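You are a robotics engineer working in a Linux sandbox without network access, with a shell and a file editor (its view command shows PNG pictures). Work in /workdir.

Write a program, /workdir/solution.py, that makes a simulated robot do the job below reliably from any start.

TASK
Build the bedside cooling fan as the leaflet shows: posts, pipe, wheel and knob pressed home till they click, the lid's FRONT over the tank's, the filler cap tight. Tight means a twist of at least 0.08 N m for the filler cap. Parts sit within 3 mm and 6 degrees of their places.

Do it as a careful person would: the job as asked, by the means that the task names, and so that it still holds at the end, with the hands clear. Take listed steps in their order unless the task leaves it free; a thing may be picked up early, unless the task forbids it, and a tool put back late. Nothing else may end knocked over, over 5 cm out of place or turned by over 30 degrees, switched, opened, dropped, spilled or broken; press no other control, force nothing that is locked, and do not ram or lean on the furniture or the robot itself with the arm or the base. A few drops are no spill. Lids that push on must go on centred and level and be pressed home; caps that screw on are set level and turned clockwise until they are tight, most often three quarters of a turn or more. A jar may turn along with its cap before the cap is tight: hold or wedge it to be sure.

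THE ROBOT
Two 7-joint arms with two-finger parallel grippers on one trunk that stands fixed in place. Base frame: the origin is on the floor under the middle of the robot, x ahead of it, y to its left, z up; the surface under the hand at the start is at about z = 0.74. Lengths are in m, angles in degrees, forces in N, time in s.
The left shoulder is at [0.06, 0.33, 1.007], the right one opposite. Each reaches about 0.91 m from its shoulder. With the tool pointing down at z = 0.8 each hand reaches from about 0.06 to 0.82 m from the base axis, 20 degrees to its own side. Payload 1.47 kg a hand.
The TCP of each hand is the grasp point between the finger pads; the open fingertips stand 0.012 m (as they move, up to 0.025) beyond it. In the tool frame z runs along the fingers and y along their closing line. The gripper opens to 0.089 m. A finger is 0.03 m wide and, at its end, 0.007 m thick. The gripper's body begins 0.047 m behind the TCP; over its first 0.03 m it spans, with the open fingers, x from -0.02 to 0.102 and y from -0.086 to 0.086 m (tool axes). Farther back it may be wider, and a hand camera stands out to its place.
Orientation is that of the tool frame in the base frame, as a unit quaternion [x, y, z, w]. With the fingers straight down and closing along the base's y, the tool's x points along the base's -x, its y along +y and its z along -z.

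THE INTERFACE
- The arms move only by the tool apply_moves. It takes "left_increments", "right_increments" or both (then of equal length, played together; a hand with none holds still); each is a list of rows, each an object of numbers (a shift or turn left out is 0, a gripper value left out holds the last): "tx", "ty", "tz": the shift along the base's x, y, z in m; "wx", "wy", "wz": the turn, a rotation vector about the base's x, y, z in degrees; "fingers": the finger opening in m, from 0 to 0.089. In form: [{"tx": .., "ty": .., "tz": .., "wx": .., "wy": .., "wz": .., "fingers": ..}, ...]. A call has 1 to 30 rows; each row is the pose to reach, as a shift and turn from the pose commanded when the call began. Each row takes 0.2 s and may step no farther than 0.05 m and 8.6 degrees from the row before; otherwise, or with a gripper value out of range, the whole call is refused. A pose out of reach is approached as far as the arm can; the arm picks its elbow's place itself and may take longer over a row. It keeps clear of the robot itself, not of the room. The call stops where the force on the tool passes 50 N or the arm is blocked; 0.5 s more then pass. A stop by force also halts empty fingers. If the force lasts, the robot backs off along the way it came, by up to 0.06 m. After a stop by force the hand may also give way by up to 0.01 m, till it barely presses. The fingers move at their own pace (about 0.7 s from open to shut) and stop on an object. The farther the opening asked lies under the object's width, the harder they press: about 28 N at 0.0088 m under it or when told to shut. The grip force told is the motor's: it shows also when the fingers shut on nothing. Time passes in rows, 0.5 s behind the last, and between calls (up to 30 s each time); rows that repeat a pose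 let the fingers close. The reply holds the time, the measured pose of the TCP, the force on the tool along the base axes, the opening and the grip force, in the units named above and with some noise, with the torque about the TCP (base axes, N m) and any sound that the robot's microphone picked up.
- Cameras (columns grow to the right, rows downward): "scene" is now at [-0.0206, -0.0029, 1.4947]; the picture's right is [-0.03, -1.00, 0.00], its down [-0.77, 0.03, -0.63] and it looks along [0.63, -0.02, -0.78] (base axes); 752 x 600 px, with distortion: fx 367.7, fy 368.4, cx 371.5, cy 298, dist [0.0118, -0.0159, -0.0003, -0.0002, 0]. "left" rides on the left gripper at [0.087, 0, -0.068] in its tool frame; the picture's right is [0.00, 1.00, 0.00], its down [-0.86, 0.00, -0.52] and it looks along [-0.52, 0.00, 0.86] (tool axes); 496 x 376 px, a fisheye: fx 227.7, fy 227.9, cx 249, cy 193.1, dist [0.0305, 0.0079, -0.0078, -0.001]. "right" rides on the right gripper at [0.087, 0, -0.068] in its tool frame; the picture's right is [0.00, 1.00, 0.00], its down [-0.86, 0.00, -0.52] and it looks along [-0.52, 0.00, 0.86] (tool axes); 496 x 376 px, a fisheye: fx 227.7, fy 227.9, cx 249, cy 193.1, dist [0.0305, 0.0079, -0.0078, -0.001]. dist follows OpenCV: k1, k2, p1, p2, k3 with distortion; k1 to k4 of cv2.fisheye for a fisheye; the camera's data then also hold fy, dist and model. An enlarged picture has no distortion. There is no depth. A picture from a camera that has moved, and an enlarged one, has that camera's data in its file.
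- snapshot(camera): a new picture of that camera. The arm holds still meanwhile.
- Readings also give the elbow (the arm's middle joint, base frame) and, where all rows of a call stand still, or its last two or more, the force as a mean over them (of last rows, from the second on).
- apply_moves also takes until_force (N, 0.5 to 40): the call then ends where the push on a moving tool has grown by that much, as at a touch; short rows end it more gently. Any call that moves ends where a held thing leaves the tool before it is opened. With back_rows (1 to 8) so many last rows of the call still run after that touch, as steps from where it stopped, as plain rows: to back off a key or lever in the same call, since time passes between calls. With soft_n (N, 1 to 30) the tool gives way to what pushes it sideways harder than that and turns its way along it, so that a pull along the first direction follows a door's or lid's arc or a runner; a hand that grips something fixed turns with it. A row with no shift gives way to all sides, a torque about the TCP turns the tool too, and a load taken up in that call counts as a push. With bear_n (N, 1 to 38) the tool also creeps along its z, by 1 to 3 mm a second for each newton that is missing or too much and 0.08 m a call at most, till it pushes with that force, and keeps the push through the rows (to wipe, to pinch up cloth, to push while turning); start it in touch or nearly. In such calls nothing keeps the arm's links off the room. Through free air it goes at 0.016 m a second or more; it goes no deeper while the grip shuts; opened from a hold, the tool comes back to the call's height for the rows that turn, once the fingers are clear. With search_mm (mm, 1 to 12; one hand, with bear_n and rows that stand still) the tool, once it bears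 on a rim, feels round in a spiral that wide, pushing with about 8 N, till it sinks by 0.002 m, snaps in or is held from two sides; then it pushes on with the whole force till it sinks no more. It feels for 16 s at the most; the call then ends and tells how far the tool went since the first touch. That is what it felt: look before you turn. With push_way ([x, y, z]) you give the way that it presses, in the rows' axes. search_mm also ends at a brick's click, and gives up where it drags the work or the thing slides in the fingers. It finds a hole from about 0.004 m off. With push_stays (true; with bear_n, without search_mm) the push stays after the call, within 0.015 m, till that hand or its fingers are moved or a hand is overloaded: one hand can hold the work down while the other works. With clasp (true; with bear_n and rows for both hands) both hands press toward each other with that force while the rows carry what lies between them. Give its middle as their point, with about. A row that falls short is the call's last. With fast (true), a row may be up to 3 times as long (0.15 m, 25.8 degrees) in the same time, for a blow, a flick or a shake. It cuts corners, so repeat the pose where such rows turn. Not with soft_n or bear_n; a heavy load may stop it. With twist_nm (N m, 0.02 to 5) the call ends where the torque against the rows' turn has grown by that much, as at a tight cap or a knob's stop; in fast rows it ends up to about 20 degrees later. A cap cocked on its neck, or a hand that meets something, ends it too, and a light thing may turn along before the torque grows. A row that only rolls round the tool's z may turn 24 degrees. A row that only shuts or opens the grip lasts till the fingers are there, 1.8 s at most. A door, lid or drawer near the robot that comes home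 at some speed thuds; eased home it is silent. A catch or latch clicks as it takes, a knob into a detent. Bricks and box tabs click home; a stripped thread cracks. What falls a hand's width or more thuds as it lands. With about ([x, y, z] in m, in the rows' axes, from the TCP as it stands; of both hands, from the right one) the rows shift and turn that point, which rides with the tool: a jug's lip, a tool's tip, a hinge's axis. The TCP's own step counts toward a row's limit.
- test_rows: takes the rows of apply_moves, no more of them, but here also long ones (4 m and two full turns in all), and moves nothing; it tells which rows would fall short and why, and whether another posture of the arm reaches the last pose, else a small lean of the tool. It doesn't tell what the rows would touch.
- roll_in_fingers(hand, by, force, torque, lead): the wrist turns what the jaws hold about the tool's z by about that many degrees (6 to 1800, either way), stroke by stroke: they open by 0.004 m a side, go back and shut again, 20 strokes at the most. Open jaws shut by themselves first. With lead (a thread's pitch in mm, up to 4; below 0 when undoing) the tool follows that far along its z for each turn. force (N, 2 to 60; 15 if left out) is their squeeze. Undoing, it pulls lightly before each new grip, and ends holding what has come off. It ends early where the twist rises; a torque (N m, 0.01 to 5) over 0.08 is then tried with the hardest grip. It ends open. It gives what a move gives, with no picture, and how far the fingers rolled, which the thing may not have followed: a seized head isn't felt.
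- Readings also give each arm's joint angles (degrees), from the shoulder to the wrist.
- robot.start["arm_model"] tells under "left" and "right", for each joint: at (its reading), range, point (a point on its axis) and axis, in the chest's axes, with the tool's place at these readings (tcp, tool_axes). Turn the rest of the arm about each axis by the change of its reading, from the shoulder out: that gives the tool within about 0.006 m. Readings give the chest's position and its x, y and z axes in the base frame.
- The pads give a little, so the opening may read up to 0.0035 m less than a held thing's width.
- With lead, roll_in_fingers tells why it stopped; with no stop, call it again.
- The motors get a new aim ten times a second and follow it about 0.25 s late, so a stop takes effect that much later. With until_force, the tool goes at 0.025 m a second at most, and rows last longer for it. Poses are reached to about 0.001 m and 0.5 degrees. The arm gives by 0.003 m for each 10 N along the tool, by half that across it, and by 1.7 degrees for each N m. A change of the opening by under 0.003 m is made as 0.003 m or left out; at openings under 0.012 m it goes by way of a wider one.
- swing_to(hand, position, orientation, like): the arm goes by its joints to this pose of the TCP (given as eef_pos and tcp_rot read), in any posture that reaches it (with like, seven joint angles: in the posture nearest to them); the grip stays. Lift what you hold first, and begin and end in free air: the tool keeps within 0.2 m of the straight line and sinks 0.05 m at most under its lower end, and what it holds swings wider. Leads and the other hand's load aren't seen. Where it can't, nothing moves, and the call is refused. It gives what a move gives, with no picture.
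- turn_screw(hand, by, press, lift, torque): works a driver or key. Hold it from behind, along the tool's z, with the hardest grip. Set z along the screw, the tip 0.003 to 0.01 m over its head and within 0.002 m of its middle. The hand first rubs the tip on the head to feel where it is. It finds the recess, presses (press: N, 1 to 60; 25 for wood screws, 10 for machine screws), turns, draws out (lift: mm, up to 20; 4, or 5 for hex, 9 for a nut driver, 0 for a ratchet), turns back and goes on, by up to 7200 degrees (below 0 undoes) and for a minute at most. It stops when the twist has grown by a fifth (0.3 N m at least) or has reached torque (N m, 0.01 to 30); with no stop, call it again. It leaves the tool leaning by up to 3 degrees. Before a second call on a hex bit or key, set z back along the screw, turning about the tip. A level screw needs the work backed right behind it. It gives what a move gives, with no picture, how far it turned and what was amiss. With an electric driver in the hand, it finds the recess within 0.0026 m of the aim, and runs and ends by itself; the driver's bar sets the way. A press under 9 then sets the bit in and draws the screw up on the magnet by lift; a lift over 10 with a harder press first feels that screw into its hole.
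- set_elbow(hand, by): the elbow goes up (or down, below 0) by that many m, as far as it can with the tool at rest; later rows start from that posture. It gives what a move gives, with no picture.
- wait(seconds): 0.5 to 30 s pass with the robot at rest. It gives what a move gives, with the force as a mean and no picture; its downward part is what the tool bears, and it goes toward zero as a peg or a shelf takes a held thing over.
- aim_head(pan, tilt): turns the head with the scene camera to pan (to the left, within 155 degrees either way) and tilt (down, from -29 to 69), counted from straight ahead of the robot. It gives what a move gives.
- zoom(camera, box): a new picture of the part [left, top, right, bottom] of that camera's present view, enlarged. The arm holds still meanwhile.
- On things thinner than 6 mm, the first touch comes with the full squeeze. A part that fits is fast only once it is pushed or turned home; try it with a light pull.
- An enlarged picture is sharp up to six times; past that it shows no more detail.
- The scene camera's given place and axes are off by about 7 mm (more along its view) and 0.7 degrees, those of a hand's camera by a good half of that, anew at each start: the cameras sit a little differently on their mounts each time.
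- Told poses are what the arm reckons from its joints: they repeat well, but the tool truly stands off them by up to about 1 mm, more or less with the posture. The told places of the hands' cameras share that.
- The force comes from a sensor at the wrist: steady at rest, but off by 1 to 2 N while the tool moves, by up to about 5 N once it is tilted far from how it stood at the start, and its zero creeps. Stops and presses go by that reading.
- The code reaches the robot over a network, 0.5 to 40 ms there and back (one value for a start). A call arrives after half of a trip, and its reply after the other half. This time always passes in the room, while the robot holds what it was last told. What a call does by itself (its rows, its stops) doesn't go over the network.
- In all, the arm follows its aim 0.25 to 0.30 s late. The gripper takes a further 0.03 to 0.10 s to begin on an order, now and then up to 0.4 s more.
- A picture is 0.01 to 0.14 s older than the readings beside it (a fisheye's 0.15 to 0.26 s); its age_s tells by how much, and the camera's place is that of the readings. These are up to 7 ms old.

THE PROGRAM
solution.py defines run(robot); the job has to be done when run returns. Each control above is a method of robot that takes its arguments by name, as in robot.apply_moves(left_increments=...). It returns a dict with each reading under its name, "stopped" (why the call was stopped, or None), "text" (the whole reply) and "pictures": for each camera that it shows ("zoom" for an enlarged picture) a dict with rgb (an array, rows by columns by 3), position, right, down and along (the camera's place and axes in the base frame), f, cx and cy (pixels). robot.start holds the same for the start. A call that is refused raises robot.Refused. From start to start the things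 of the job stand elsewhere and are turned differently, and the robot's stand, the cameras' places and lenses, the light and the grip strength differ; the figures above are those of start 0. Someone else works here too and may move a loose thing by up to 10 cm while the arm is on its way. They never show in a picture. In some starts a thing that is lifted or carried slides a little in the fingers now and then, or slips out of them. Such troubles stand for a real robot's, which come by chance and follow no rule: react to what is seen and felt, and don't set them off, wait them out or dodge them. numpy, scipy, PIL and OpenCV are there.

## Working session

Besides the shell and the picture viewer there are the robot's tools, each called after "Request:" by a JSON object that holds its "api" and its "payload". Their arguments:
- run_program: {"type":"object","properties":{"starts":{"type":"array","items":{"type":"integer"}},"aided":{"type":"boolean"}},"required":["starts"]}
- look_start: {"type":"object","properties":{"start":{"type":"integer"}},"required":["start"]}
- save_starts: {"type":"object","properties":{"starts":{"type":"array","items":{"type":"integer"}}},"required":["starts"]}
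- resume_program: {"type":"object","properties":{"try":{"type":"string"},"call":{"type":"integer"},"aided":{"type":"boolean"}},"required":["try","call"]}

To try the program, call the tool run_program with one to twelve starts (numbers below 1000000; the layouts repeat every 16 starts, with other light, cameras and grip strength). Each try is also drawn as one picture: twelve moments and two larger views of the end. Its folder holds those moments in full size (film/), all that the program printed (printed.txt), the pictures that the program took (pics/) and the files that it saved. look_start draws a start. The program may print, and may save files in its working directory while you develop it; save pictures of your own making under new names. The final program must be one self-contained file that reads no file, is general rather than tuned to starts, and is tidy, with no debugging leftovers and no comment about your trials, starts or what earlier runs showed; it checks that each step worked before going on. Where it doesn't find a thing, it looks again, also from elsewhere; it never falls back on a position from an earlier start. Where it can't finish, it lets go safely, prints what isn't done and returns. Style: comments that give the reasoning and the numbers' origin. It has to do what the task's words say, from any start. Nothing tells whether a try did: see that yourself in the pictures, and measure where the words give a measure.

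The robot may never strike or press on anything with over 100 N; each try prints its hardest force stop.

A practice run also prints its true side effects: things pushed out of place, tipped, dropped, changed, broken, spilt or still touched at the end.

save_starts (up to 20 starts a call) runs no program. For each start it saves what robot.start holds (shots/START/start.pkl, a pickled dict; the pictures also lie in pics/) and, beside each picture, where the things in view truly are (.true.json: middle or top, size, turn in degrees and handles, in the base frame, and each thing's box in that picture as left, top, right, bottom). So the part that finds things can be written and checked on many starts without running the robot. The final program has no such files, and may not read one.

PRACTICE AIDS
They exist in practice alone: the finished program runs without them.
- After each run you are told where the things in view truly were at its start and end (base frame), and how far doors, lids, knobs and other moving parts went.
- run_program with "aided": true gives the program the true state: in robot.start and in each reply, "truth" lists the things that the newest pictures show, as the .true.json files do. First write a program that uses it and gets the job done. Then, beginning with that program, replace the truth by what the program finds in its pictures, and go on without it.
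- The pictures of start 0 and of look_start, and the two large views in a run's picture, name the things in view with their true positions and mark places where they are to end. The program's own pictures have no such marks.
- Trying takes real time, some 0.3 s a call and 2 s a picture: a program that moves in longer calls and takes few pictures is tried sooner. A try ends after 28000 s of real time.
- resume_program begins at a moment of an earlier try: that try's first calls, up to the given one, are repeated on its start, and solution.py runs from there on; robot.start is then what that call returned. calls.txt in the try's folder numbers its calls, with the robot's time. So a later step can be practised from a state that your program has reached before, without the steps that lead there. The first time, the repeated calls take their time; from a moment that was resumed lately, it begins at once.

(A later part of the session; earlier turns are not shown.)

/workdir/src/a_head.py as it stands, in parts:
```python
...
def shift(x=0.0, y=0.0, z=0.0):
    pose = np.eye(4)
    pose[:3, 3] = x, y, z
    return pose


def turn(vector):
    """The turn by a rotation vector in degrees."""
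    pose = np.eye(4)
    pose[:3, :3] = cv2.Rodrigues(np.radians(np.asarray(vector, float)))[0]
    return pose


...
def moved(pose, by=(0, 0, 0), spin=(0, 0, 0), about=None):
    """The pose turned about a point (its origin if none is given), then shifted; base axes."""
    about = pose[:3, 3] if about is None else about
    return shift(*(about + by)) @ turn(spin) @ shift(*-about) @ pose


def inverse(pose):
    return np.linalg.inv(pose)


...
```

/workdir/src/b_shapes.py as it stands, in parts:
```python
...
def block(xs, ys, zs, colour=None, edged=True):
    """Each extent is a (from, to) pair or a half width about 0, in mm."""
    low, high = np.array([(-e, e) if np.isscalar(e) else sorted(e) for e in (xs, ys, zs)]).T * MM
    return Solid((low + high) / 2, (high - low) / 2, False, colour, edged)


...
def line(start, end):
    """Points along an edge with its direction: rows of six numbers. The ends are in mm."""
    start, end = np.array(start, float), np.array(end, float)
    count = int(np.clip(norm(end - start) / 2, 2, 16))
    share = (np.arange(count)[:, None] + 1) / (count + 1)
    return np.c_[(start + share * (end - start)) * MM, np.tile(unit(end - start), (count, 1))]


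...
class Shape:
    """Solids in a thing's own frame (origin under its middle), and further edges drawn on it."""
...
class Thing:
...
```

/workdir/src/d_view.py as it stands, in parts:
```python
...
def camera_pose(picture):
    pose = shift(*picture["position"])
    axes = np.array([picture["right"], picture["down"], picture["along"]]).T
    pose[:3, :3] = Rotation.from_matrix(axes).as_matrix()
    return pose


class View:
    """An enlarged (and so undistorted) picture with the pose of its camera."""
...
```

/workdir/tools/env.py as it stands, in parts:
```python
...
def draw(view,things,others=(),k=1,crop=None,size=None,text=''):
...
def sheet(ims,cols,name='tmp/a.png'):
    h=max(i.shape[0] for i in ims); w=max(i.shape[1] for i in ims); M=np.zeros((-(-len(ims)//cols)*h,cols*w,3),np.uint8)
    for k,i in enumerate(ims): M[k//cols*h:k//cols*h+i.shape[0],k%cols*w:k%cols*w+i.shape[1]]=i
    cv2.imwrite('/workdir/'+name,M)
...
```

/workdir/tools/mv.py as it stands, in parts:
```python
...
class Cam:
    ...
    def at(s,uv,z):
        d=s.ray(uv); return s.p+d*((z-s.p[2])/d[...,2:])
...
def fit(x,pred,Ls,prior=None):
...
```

```bash
cd /workdir
sed -i 's/frame(83.8, 83.8, RIM)/frame(84, 84, RIM)/' src/c_parts.py; sed -i 's/return np.hstack(r)$/return np.hstack(r+[x[10:]*1e3])/; s/o.x,loss=.cauchy.,f_scale=0.4/o.x,loss="soft_l1",f_scale=0.3/' tools/t6.py; python3 tools/t6.py | cut -c1-90
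cat > tools/t7.py <<'EOF'
from env import *
import mv
cal=pickle.load(open('tmp/cal7.pkl','rb'))
MOUNT=shift(0.0866,0,-0.068)@turn(-31.15*Y)@turn(90*Z)
ims=[]
for (s,h),x in cal.items():
  L=pickle.load(open(f'runs/008_start{s}/log.pkl','rb')); o=[]
  for l in [l for l in L if l['tag']=='fingers' and l['hand']==h]:
    v=View(l['pic'],camera_pose(l['pic'])@shift(*x[:3]*MM)@turn(x[3:6]),np.array([200.,200,200])); tool=v.told@inverse(MOUNT)
    w=l['r'][h+'_width']*500; tip=25-55+np.sqrt(55**2-(w-9)**2)
    sh=Shape([block(15,(w*i,(w+6.5)*i),(tip-40,tip),'dark',False) for i in(-1,1)],[line(a,b) for i in(-1,1) for a,b in [((15,(w+6.5)*i,tip-5),(15,(w+6.5)*i,tip-16)),((10,w*i,tip),(-10,w*i,tip)),((-15,w*i,tip-5),(-15,w*i,tip-36)),((13.9,w*i,tip-1.5),(13.9,(w+6.5)*i,tip-1.5))]])
    t=Thing('f',sh,tool); P,sc=fit([v],t,[],[5,5,5,.001,.001,.001],axes=tool,reaches=(2,1.5,1,.6,.6)); o.append(np.r_[(inverse(tool)@P)[:3,3]*1e3,sc])
    if len(ims)<3: ims.append(draw(v,[t.at(P)])[60:360])
  print(s,h,*o,'tank z %.2f'%x[8])
sheet(ims,3)
EOF
python3 tools/t7.py
```

```text
18 left 0.14 [ 1.08  4.17  4.35  0.08 -0.03  0.33  1.04  0.48 -1.27 -0.37  0.  ] [0.76 0.6
18 right 0.14 [-3.43 -1.68 -7.04 -0.1   0.35 -0.02 -1.62 -1.33  2.39 -0.37  0.  ] [0.74 0.
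20 left 0.18 [ 0.56 -1.18  4.32 -0.37  0.37  0.08  0.28  1.55 -0.12 -0.01  0.  ] [0.74 0.6
20 right 0.07 [ 1.09 -1.04 -1.15 -0.54 -0.26  0.38 -0.08 -0.08  0.88 -0.05  0.  ] [0.72 0.
24 left 0.19 [-1.34 -1.56 -0.58 -0.33 -0.04 -0.32  0.75 -1.84 -2.73 -0.64  0.  ] [0.73 0.5
24 right 0.10 [ 1.72  0.29 11.35 -0.13 -0.25  0.17 -0.4   0.51  0.15 -0.35  0.  ] [0.77 0.
25 left 0.11 [-0.56 -1.56  6.71  0.03  0.06  0.04  0.33 -1.05 -0.98  0.37  0.  ] [0.77 0.6
25 right 0.09 [ 1.97  0.76  1.93 -0.19  0.31  0.35 -0.31 -0.37  0.9   0.34  0.  ] [0.78 0.
28 left 0.08 [-1.22 -3.7   5.93  0.12  0.26  0.04  0.79  1.29 -1.12  0.27 -0.  ] [0.81 0.6
28 right 0.20 [-6.45  2.82 -0.68  0.07  0.5  -0.26 -0.03 -0.65  1.97  0.21  0.  ] [0.78 0.
18 left [ 0.5479 -0.1655 -0.6997  0.8333] [ 0.3702 -0.1791 -0.3532  0.6667] tank z -1.27
18 right [ 0.4125 -0.1208 -4.2302  0.8   ] [ 0.1528 -0.147  -3.9702  0.8333] tank z 2.39
20 left [ 0.7722 -0.1566 -1.8632  0.8667] [ 0.7776 -0.1274 -1.7453  0.85  ] tank z -0.12
20 right [ 0.4091  0.1728 -2.0508  0.7333] [ 0.3344  0.1796 -1.9989  0.8333] tank z 0.88
24 left [ 0.3547 -0.6177  0.0122  0.7833] [-0.0565 -0.5496  0.243   0.7333] tank z -2.73
24 right [ 0.3761 -0.189  -0.8532  0.8167] [ 0.0027 -0.1735 -0.4258  0.8333] tank z 0.15
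25 left [ 0.6504  0.1466 -1.3908  0.8333] [ 0.4376  0.1519 -1.1904  0.8167] tank z -0.98
25 right [ 0.2997 -0.0873 -1.8841  0.7667] [-0.0302 -0.0671 -1.6584  0.8167] tank z 0.90
28 left [ 0.6829  0.04   -1.2547  0.8   ] [ 0.5399 -0.0051 -1.1163  0.8333] tank z -1.12
28 right [ 0.3742  0.125  -2.6664  0.8167] [ 0.2446  0.1474 -2.4446  0.7667] tank z 1.97
```

View /workdir/tmp/a.png

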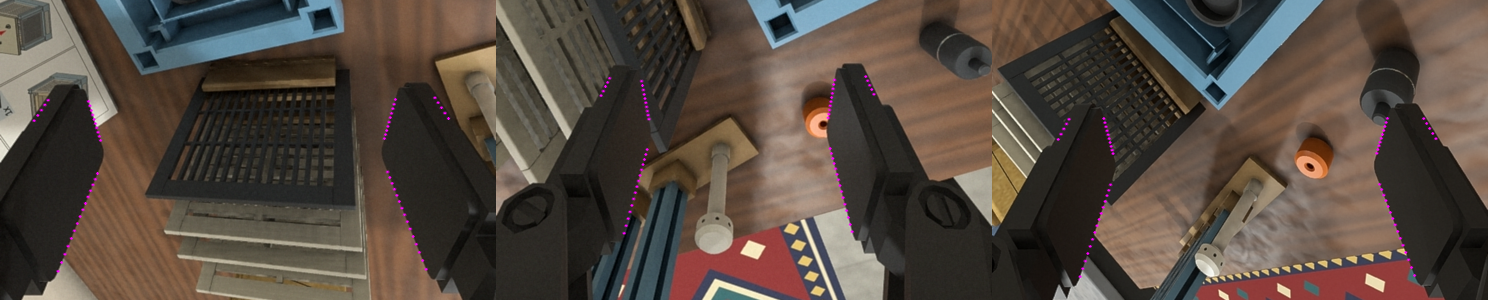

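```bash
cd /workdir; ls; wc -l src/*.py tools/*.py dev/*.py; nproc
```

```text
dev
pics
runs
shots
solution.py
src
start0
tmp
tools
  104 src/a_head.py
  129 src/b_shapes.py
   56 src/c_parts.py
  225 src/d_view.py
   22 tools/env.py
   21 tools/kin0.py
   13 tools/lay.py
   12 tools/mont.py
   64 tools/mv.py
    9 tools/t1.py
   26 tools/t2.py
   11 tools/t3.py
   25 tools/t4.py
   30 tools/t5.py
   24 tools/t6.py
   15 tools/t7.py
   42 dev/base0.py
   56 dev/base1.py
   27 dev/e1.py
   24 dev/e2.py
   29 dev/e3.py
   29 dev/e4.py
   44 dev/e5.py
 1037 total
2
```

```bash
cd /workdir; cat src/a_head.py src/b_shapes.py src/c_parts.py
```

```text
"""Builds the bedside cooling fan as its leaflet shows.

The scene camera finds all things roughly. Each hand's camera is calibrated on the tank and
then measures a part just before it is taken, again in the fingers over its seat, and once
more where it was left. All three are fits of small solid models to the edges in a picture.
The same models tell the planner which grips and paths are free.

Lengths are in m and angles in degrees, except in the models, which are given in mm.
"""
import itertools
from dataclasses import dataclass

import cv2
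import numpy as np
from scipy.optimize import least_squares
from scipy.spatial.transform import Rotation

MM = 0.001
TABLE = 0.74
X, Y, Z = np.eye(3)


class Trouble(Exception):
    """A step did not go as planned. The caller lets go, looks again and tries anew."""


# ---------------------------------------------------------------------------------------------
# Poses (4 x 4 matrices)
# ---------------------------------------------------------------------------------------------

def norm(v):
    return np.linalg.norm(v, axis=-1)


def unit(v):
    return v / (norm(v)[..., None] + 1e-12)


def wrap(angle, period=360):
    return (angle + period / 2) % period - period / 2


def heading(v):
    return np.degrees(np.arctan2(v[..., 1], v[..., 0]))


def angle_between(a, b):
    return np.degrees(np.arccos(np.clip((unit(a) * unit(b)).sum(-1), -1, 1)))


def shift(x=0.0, y=0.0, z=0.0):
    pose = np.eye(4)
    pose[:3, 3] = x, y, z
    return pose


def turn(vector):
    """The turn by a rotation vector in degrees."""
    pose = np.eye(4)
    pose[:3, :3] = cv2.Rodrigues(np.radians(np.asarray(vector, float)))[0]
    return pose


def turn_between(start, end):
    """The rotation vector (base axes, degrees) that takes one orientation to the other."""
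    return Rotation.from_matrix(end[:3, :3] @ start[:3, :3].T).as_rotvec(degrees=True)


def moved(pose, by=(0, 0, 0), spin=(0, 0, 0), about=None):
    """The pose turned about a point (its origin if none is given), then shifted; base axes."""
    about = pose[:3, 3] if about is None else about
    return shift(*(about + by)) @ turn(spin) @ shift(*-about) @ pose


def inverse(pose):
    return np.linalg.inv(pose)


def carry(pose, points):
    return points @ pose[:3, :3].T + pose[:3, 3]


def upright(x, y, z=TABLE, yaw=0.0):
    return shift(x, y, z) @ turn(yaw * Z)


def yaw_of(pose):
    return heading(pose[:3, 0])


def tilt_of(pose):
    return angle_between(pose[:3, 2], Z)


def spread(reach, step):
    """Evenly spaced values from -reach to reach, with 0 among them."""
    count = int(reach / step + 1e-6)
    return np.arange(-count, count + 1) * step


def lattice(xs, ys, zs=(0.0,)):
    return np.stack(np.meshgrid(xs, ys, zs, indexing="ij"), -1).reshape(-1, 3).astype(float)


# ---------------------------------------------------------------------------------------------
# Solid models
# ---------------------------------------------------------------------------------------------

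@dataclass
class Solid:
    """A block, or a drum with its axis along z."""
    centre: np.ndarray
    half: np.ndarray
    is_drum: bool
    colour: str
    edged: bool


def block(xs, ys, zs, colour=None, edged=True):
    """Each extent is a (from, to) pair or a half width about 0, in mm."""
    low, high = np.array([(-e, e) if np.isscalar(e) else sorted(e) for e in (xs, ys, zs)]).T * MM
    return Solid((low + high) / 2, (high - low) / 2, False, colour, edged)


def drum(radius, zs, colour=None, at=(0, 0), edged=True):
    return Solid(np.array([*at, np.mean(zs)]) * MM,
                 np.array([radius, radius, (zs[1] - zs[0]) / 2]) * MM, True, colour, edged)


def line(start, end):
    """Points along an edge with its direction: rows of six numbers. The ends are in mm."""
    start, end = np.array(start, float), np.array(end, float)
    count = int(np.clip(norm(end - start) / 2, 2, 16))
    share = (np.arange(count)[:, None] + 1) / (count + 1)
    return np.c_[(start + share * (end - start)) * MM, np.tile(unit(end - start), (count, 1))]


def frame(half_x, half_y, z, at=(0, 0)):
    corners = [(at[0] + i * half_x, at[1] + j * half_y, z)
               for i, j in ((1, 1), (-1, 1), (-1, -1), (1, -1))]
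    return np.vstack([line(corners[k - 1], corners[k]) for k in range(4)])


def circle(radius, z, at=(0, 0)):
    a = np.linspace(0, 2 * np.pi, int(np.clip(4 * radius, 12, 48)), endpoint=False)
    points = np.c_[at[0] + radius * np.cos(a), at[1] + radius * np.sin(a), np.full(len(a), z)]
    return np.c_[points * MM, -np.sin(a), np.cos(a), 0 * a]


class Shape:
    """Solids in a thing's own frame (origin under its middle), and further edges drawn on it."""

    def __init__(self, solids, marks=()):
        self.solids = solids
        self.centres = np.array([s.centre for s in solids])
        self.halves = np.array([s.half for s in solids])
        self.drums = np.array([s.is_drum for s in solids])
        low, high = (self.centres - self.halves).min(0), (self.centres + self.halves).max(0)
        self.corners = lattice(*zip(low, high))
        self.middle, self.size = (low + high) / 2, high - low
        self.height = high[2]
        edges = [np.zeros((0, 6)), *marks]
        for solid in (s for s in solids if s.edged):
            (x, y, z), (a, b, c) = solid.centre / MM, solid.half / MM
            for level in (z - c, z + c):
                edges.append(circle(a, level, (x, y)) if solid.is_drum
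                             else frame(a, b, level, (x, y)))
            if not solid.is_drum:
                edges += [line((x + i, y + j, z - c), (x + i, y + j, z + c))
                          for i in (-a, a) for j in (-b, b)]
        self.edges = np.vstack(edges)

    def edges_from(self, eye):
        """All edges, with the outlines that the drums have for this eye (own frame)."""
        edges = [self.edges]
        for solid in (s for s in self.solids if s.is_drum and s.edged):
            to_eye, radius = (eye - solid.centre)[:2], solid.half[0]
            if norm(to_eye) > 1.5 * radius:
                for side in (-1, 1):
                    a = np.radians(heading(to_eye)) + side * np.arccos(radius / norm(to_eye))
                    mid = solid.centre + radius * np.array([np.cos(a), np.sin(a), 0])
                    edges.append(line((mid - solid.half * Z) / MM, (mid + solid.half * Z) / MM))
        return np.vstack(edges)

    def entries(self, eye, rays, grow=0.0):
        """For each ray and solid, how many ray lengths from the eye it enters (inf: never)."""
        origin, half = eye - self.centres, np.maximum(self.halves + grow, 1e-5)
        rays = np.where(abs(rays) < 1e-9, 1e-9, rays)[:, None]
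        first, second = (-half - origin) / rays, (half - origin) / rays
        enter, leave = np.minimum(first, second).max(-1), np.maximum(first, second).min(-1)
        a = (rays[..., :2] ** 2).sum(-1)
        b = (rays[..., :2] * origin[:, :2]).sum(-1)
        square = b ** 2 - a * ((origin[:, :2] ** 2).sum(-1) - half[:, 0] ** 2)
        root = np.sqrt(np.maximum(square, 0))
        enter = np.where(self.drums, np.maximum(enter, (-b - root) / a), enter)
        leave = np.where(self.drums, np.minimum(leave, (-b + root) / a), leave)
        return np.where((enter < leave) & (enter > 0), enter, np.inf)

    def distance(self, points):
        """How far each point (own frame) is from the surface; below 0 inside."""
        offset = points[:, None] - self.centres
        out = abs(offset) - self.halves
        out[:, self.drums, 0] = norm(offset[:, self.drums, :2]) - self.halves[self.drums, 0]
        out[:, self.drums, 1] = -1
        return (norm(np.maximum(out, 0)) + np.minimum(out.max(-1), 0)).min(-1)


@dataclass(eq=False)
class Thing:
    name: str
    shape: Shape
    pose: np.ndarray

    def at(self, pose):
        return Thing(self.name, self.shape, pose)

    @property
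    def middle(self):
        return carry(self.pose, self.shape.middle)

    @property
    def corners(self):
        return carry(self.pose, self.shape.corners)

    def entries(self, eye, rays, grow=0.0):
        return self.shape.entries(carry(inverse(self.pose), eye), rays @ self.pose[:3, :3], grow)


def first_hit(things, eye, rays, grow=0.0):
    depths = [thing.entries(eye, rays, grow).min(1) for thing in things]
    return np.min(depths, axis=0) if depths else np.full(len(rays), np.inf)


# The kit's sizes, measured in calibrated pictures from several sides. FRONT is at -y.
CORNERS = ((1, 1), (-1, 1), (1, -1), (-1, -1))
RIM, SOCKET = 40, 71.5
RING_AT, ROD_AT, CUP_AT = (-22, 21), (26, 26), (0, -27)
SPINDLE_AT, NECK_AT = (42.5, -50), (49, 53)


def tank_shape():
    walls = [block(*sides[::order], (0, RIM), "blue", False)
             for s in (-1, 1) for sides in [(84, (67 * s, 84 * s))] for order in (1, -1)]
    bosses = [block((60 * i, 84 * i), (60 * j, 84 * j), (0, RIM), "blue", False)
              for i, j in CORNERS]
    inside = [block(67, 67, (0, 3), edged=False), block(49, (46, 48), (0, 30), edged=False),
              block((46, 48), 49, (0, 30), edged=False),
              block((-48, -46), 49, (0, 30), edged=False),
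              drum(24, (3, 42), "dark", CUP_AT), drum(21, (3, 16), None, RING_AT),
              drum(5, (3, 27), None, ROD_AT), drum(2.4, (27, 62), None, ROD_AT)]
    marks = [frame(84, 84, RIM), frame(84, 84, 0)]
    for s in (-67, 67):
        marks += [line((-58, s, RIM), (58, s, RIM)), line((s, -58, RIM), (s, 58, RIM))]
    marks += [frame(8, 8, RIM, (SOCKET * i, SOCKET * j)) for i, j in CORNERS]
    return Shape(walls + bosses + inside, marks)


def post_shape():
    """A square bar on a tenon, with a groove 6 mm wide down each side."""
    grooves = [line((*at, 18), (*at, 132)) for a in (-3, 3) for b in (-10, 10)
               for at in ((a, b), (b, a))]
    return Shape([block(10, 10, (18, 138), "blue"), block(7, 7, (0, 18), "blue")], grooves)


SHAPES = {
    "tank": tank_shape(),
    "basket": Shape([drum(17, (0, 36), "green")], [circle(14.8, 36)]),
    "pump": Shape([drum(13.5, (0, 50), "dark"), drum(4, (50, 62), "dark")]),
    "float": Shape([drum(13.8, (2.5, 19.5), "orange"), drum(11.2, (0, 22), "orange")],
                   [circle(3, 22)]),
    "motor": Shape([drum(20, (0, 37)), drum(18, (37, 38), "pale", edged=False),
                    drum(2.5, (38, 53), "pale")]),
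    "pipe": Shape([drum(8, (0, 14), "pale"), drum(6, (14, 77), "pale"),
                   drum(12, (80, 88), "pale"), drum(9, (77, 91), "pale")]),
    "wheel": Shape([drum(29, (0, 61), "grey"), drum(29, (61, 63), "pale")], [circle(22, 63)]),
    "pad": Shape([block(48, 7.4, (0, 138), "straw")]),
    "post": post_shape(),
    "panel": Shape([block(66, 2, (0, 119), "pale")]),
    "grille": Shape([block(66, 2, (0, 119), "dark")]),
    "lid": Shape([block(86, 86, (0, 12), "pale"), block(40, 7, (31, 44), "dark"),
                  block((30, 40), 7, (12, 31), edged=False),
                  block((-40, -30), 7, (12, 31), edged=False),
                  drum(11.5, (12, 23), None, NECK_AT, False), drum(8.7, (23, 23.4), "dark", NECK_AT),
                  drum(3, (12, 25), None, SPINDLE_AT)], [circle(10, 13, SPINDLE_AT)]),
    "knob": Shape([drum(11.7, (0, 18), "red")]),
    "cap": Shape([drum(16.3, (0, 16), "navy")]),
}
```

```bash
cd /workdir; cat src/d_view.py tools/env.py
```

```text
# ---------------------------------------------------------------------------------------------
# Pictures, and fitting the models to them
# ---------------------------------------------------------------------------------------------

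def ramp(value, zero, one):
    return np.clip((value - zero) / (one - zero), 0, 1)


def colour_maps(rgb):
    """How well each pixel (white-balanced, paper white = 1) matches each colour, 0 to 1."""
    hue, sat, value = cv2.split(cv2.cvtColor(rgb, cv2.COLOR_RGB2HSV))

    def near(centre, full, none):
        return ramp(abs(wrap(hue - centre)), none, full)

    grey = ramp(sat, 0.34, 0.2)
    return {
        "blue": near(205, 20, 40) * ramp(sat, 0.15, 0.3),
        "navy": near(220, 12, 25) * ramp(sat, 0.4, 0.55),
        "green": near(135, 30, 50) * ramp(sat, 0.2, 0.35),
        "orange": near(24, 10, 18) * ramp(sat * value, 0.3, 0.45),
        "red": near(358, 8, 15) * ramp(sat, 0.4, 0.55),
        "straw": near(42, 8, 15) * ramp(sat, 0.3, 0.42),
        "wood": near(20, 9, 16) * ramp(sat, 0.12, 0.25),
        "grey": grey,
        "pale": grey * ramp(value, 0.3, 0.5),
        "dark": grey * ramp(value, 0.55, 0.4),
    }


def camera_pose(picture):
    pose = shift(*picture["position"])
    axes = np.array([picture["right"], picture["down"], picture["along"]]).T
    pose[:3, :3] = Rotation.from_matrix(axes).as_matrix()
    return pose


class View:
    """An enlarged (and so undistorted) picture with the pose of its camera."""
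    DIRECTIONS = 12

    def __init__(self, picture, pose, white):
        self.rgb, self.pose, self.white = picture["rgb"], pose, white
        self.told = camera_pose(picture)
        self.f, self.centre = picture["f"], np.array([picture["cx"], picture["cy"]])
        self.size = np.array(self.rgb.shape[1::-1])
        self.cache = {}

    @property
    def eye(self):
        return self.pose[:3, 3]

    def project(self, points):
        local = (points - self.eye) @ self.pose[:3, :3]
        return self.f * local[..., :2] / np.maximum(local[..., 2:], 0.01) + self.centre

    def rays(self, pixels):
        flat = (pixels - self.centre) / self.f
        return np.concatenate([flat, np.ones_like(flat[..., :1])], -1) @ self.pose[:3, :3].T

    def on_level(self, pixels, z):
        rays = self.rays(pixels)
        return self.eye + rays * (z - self.eye[2]) / np.minimum(rays[..., 2:], -0.01)

    def shows(self, pixels, border=3):
        return ((pixels >= border) & (pixels <= self.size - 1 - border)).all(-1)

    def pixels_per_mm(self, point):
        return self.f * MM / max((point - self.eye) @ self.pose[:3, 2], 0.05)

    def cached(self, key, make):
        if key not in self.cache:
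            self.cache[key] = make()
        return self.cache[key]

    def smooth(self, sigma):
        return self.cached(("smooth", sigma), lambda: cv2.GaussianBlur(
            (self.rgb / self.white).astype(np.float32), (0, 0), sigma))

    def colour(self, name):
        return self.cached("colours", lambda: colour_maps(self.smooth(1.2)))[name]

    def edge_maps(self, slack):
        """Per direction of the normal: how clear an edge lies within slack pixels, 0 to 1."""
        def make():
            image = np.log(self.smooth(1.0) + 0.15)  # so that an edge in shade counts as well
            dx, dy = (cv2.Sobel(image, -1, i, 1 - i) / 8 for i in (1, 0))
            xx, xy, yy = ((a * b).sum(-1) for a, b in ((dx, dx), (dx, dy), (dy, dy)))
            usual = 3 * np.median(np.sqrt(xx + yy)) + 0.01
            disc = cv2.getStructuringElement(cv2.MORPH_ELLIPSE, (2 * slack + 1,) * 2)
            maps = []
            for a in np.arange(self.DIRECTIONS) * np.pi / self.DIRECTIONS:
                # The change across the edge less that along it: grain and corners cancel.
                across = (xx - yy) * float(np.cos(2 * a)) + 2 * xy * float(np.sin(2 * a))
                strength = np.sqrt(np.maximum(across, 0))
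                clear = strength / (strength + usual)
                maps.append(cv2.GaussianBlur(cv2.dilate(clear, disc), (0, 0), 0.7 * slack))
            return np.array(maps)
        return self.cached(("edges", slack), make)

    def read(self, image, pixels, layer=None):
        """The nearest pixels' values; 0 outside the picture."""
        col, row = np.moveaxis(np.clip(np.rint(pixels), 0, self.size - 1).astype(int), -1, 0)
        return (image[row, col] if layer is None else image[layer, row, col]) * self.shows(pixels)

    def visible_edges(self, thing, others):
        """Points on the edges that nothing hides, and the edges' normals in the picture."""
        edges = thing.shape.edges_from(carry(inverse(thing.pose), self.eye))
        points, along = carry(thing.pose, edges[:, :3]), edges[:, 3:] @ thing.pose[:3, :3].T
        rays, pixels = points - self.eye, self.project(points)
        along = self.project(points + along * MM) - pixels
        seen = (self.shows(pixels) & (norm(along) > 0.15 * self.pixels_per_mm(thing.middle))
                & (first_hit([thing], self.eye, rays, -0.2 * MM) > 1)
                & (first_hit(others, self.eye, rays, 0.5 * MM) > 1))
        return points[seen], unit(along[seen])[:, ::-1] * (1, -1)

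    def visible_faces(self, thing, others):
        """Points on the thing's faces by colour, and points in a band just outside its outline."""
        band = 4 * MM
        pixels = self.project(thing.corners)
        margin = band / MM * self.pixels_per_mm(thing.middle)
        low = np.clip(pixels.min(0) - margin, 0, self.size)
        high = np.clip(pixels.max(0) + margin, 0, self.size)
        # An additive sequence covers the box evenly without lining up with thin faces.
        rays = self.rays(low + (high - low) * (np.arange(500)[:, None] * [0.754878, 0.56984] % 1))
        depths, wider = thing.entries(self.eye, rays), first_hit([thing], self.eye, rays, band)
        depth, hidden = depths.min(1), first_hit(others, self.eye, rays)
        colours = np.array([s.colour or "" for s in thing.shape.solids])[depths.argmin(1)]
        faces = {}
        for colour in set(colours[depth < hidden]) - {""}:
            chosen = (depth < hidden) & (colours == colour)
            faces[colour] = self.eye + rays[chosen] * depth[chosen, None]
        around = np.isinf(depth) & np.isfinite(wider) & np.isinf(hidden)
        return faces, self.eye + rays[around] * wider[around, None]

    def likeness(self, thing, others, shifts, slack):
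        """Per shift of the thing: how well its edges and how well its colours match, 0 to 1."""
        points, normals = self.visible_edges(thing, others)
        faces, around = self.visible_faces(thing, others)
        if len(points) < 8 or not faces:
            return np.zeros((2, len(shifts)))
        shifts = shifts[:, None]
        layer = np.rint(heading(normals) / 180 * self.DIRECTIONS).astype(int) % self.DIRECTIONS
        slack = int(np.clip(round(slack / MM * self.pixels_per_mm(thing.middle)), 1, 4))
        edges = self.read(self.edge_maps(slack), self.project(points + shifts), layer).mean(1)
        colours = sum(self.read(self.colour(name), self.project(face + shifts)).sum(1)
                      for name, face in faces.items()) / sum(map(len, faces.values()))
        if len(around):
            main = self.colour(max(faces, key=lambda name: len(faces[name])))
            colours = colours * (1 - 0.7 * self.read(main, self.project(around + shifts)).mean(1))
        return np.array([edges, colours])

    def nearest_edges(self, pixels, normals, reach):
        """Along each normal: the offset (pixels) of the likeliest edge, and whether there is one."""
        offsets = spread(reach + 1.5, 0.5)
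        lines = pixels[:, None] + normals[:, None] * offsets[:, None]
        profile = 0
        for aside in (-2, -1, 0, 1, 2):
            at = (lines + aside * normals[:, None, ::-1] * (1, -1)).astype(np.float32)
            profile = profile + cv2.remap(self.smooth(0.8), at, None, cv2.INTER_CUBIC,
                                          borderMode=cv2.BORDER_REPLICATE) / 5
        slope = norm(profile[:, 2:] - profile[:, :-2])
        before, here, after = slope[:, :-2], slope[:, 1:-1], slope[:, 2:]
        offsets = offsets[2:-2]
        merit = np.sqrt(here) * np.exp(-(offsets / reach) ** 2) * (here >= before) * (here > after)
        best = np.arange(len(pixels)), merit.argmax(1)
        bend = np.minimum(before[best] - 2 * here[best] + after[best], -1e-9)
        found = (merit[best] > 0) & (here[best] > 0.012)
        return np.where(found, offsets[best[1]] + (before[best] - after[best]) / bend / 4, 0), found


def search(view, thing, others, poses, shifts, slack):
    """The best of these poses of the thing under these shifts, with its likeness (0 to 1)."""
    best = (-1, None)
    for pose in poses:
        merit = view.likeness(thing.at(pose), others, shifts, slack).mean(0)
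        if merit.max() > best[0]:
            best = merit.max(), moved(pose, shifts[merit.argmax()])
    return best


def fit(views, thing, others, freedom, axes=None, reaches=(2.5, 1.5, 0.8, 0.6)):
    """Draws the model's edges onto those of the pictures.

    freedom: how far the pose may be off, as three shifts (mm) along and three turns (degrees)
    about the frame axes (by default the base's axes through the thing's middle).
    reaches: how far from the model an edge is looked for in each round, in mm.
    Returns the pose and the share of its visible edges that the pictures confirm.
    """
    axes = shift(*thing.middle) if axes is None else axes
    rotation, pivot = axes[:3, :3], axes[:3, 3]
    scale = np.array(freedom) * ([MM] * 3 + [np.pi / 180] * 3)
    state, pose, share = np.zeros(6), thing.pose, 0.0
    for reach in reaches:
        slopes, gaps, widths, confirmed = [], [], [], []
        for view in views:
            points, normals = view.visible_edges(thing.at(pose), others)
            if len(points) < 8:
                continue
            pixels = view.project(points)
            width = max(reach * view.pixels_per_mm(thing.middle), 2)
            gap, found = view.nearest_edges(pixels, normals, width)
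            motions = [*rotation.T[:, None], *np.cross(rotation.T[:, None], points - pivot)]
            slope = [((view.project(points + 1e-5 * m) - pixels) * normals).sum(1) / 1e-5
                     for m in motions]
            slopes.append(np.transpose(slope)[found] * scale)
            gaps.append(gap[found])
            widths.append(np.full(found.sum(), width / 3))
            confirmed.append(found & (abs(gap) < 0.55 * width))
        if not slopes:
            return pose, 0.0
        slope, gap, width = np.vstack(slopes), np.hstack(gaps), np.hstack(widths)
        step = np.zeros(6)
        for softness in (3, 2, 1, 1):
            # Robust weights. Neighbouring points err alike, hence the wide 1.5 pixels each.
            weight = 1 / (1 + ((gap - slope @ step) / (softness * width)) ** 2) ** 2 / 1.5 ** 2
            step = np.linalg.solve((slope.T * weight) @ slope + np.eye(6),
                                   (slope.T * weight) @ gap - state)
        state += step
        change = state * scale
        pose = moved(thing.pose, rotation @ change[:3], np.degrees(rotation @ change[3:]), pivot)
        share = np.hstack(confirmed).mean()
    return pose, share


"""exec the src files for offline work"""
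import glob, pickle, time, sys
for _f in sorted(glob.glob('/workdir/src/[a-y]_*.py')): exec(compile(open(_f).read(),_f,'exec'))
np.set_printoptions(precision=2, suppress=True, linewidth=200)
def draw(view,things,others=(),k=1,crop=None,size=None,text=''):
    im=np.ascontiguousarray(view.rgb[...,::-1]); lo=np.zeros(2)
    if crop is not None:
        p=view.project(np.vstack([t.corners for t in things])); c=(p.min(0)+p.max(0))/2; h=(p.max(0)-p.min(0)).max()/2*crop
        k=size/(2*h); lo=c-h; im=cv2.warpAffine(im,np.array([[k,0,-lo[0]*k],[0,k,-lo[1]*k]]),(size,size),flags=cv2.INTER_CUBIC)
    elif k!=1: im=cv2.warpAffine(im,np.array([[k,0,0.],[0,k,0]]),tuple((view.size*k).astype(int)),flags=cv2.INTER_CUBIC)
    for t in things:
        pts,_=view.visible_edges(t,[o for o in list(things)+list(others) if o is not t])
        for u in (view.project(pts)-lo)*k: cv2.circle(im,tuple(np.rint(u*16).astype(int)),12,(255,0,255),-1,cv2.LINE_AA,4)
    cv2.putText(im,text,(3,13),0,0.42,(0,255,255),1)
    return im
def sheet(ims,cols,name='tmp/a.png'):
    h=max(i.shape[0] for i in ims); w=max(i.shape[1] for i in ims); M=np.zeros((-(-len(ims)//cols)*h,cols*w,3),np.uint8)
    for k,i in enumerate(ims): M[k//cols*h:k//cols*h+i.shape[0],k%cols*w:k%cols*w+i.shape[1]]=i
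    cv2.imwrite('/workdir/'+name,M)
def from_truth(t):
    n=t['name'].split()[-1]; s=SHAPES[n]; P=upright(*t['centre'],t['yaw'])
    return Thing(n,s,P@shift(z=-s.height/2))
```

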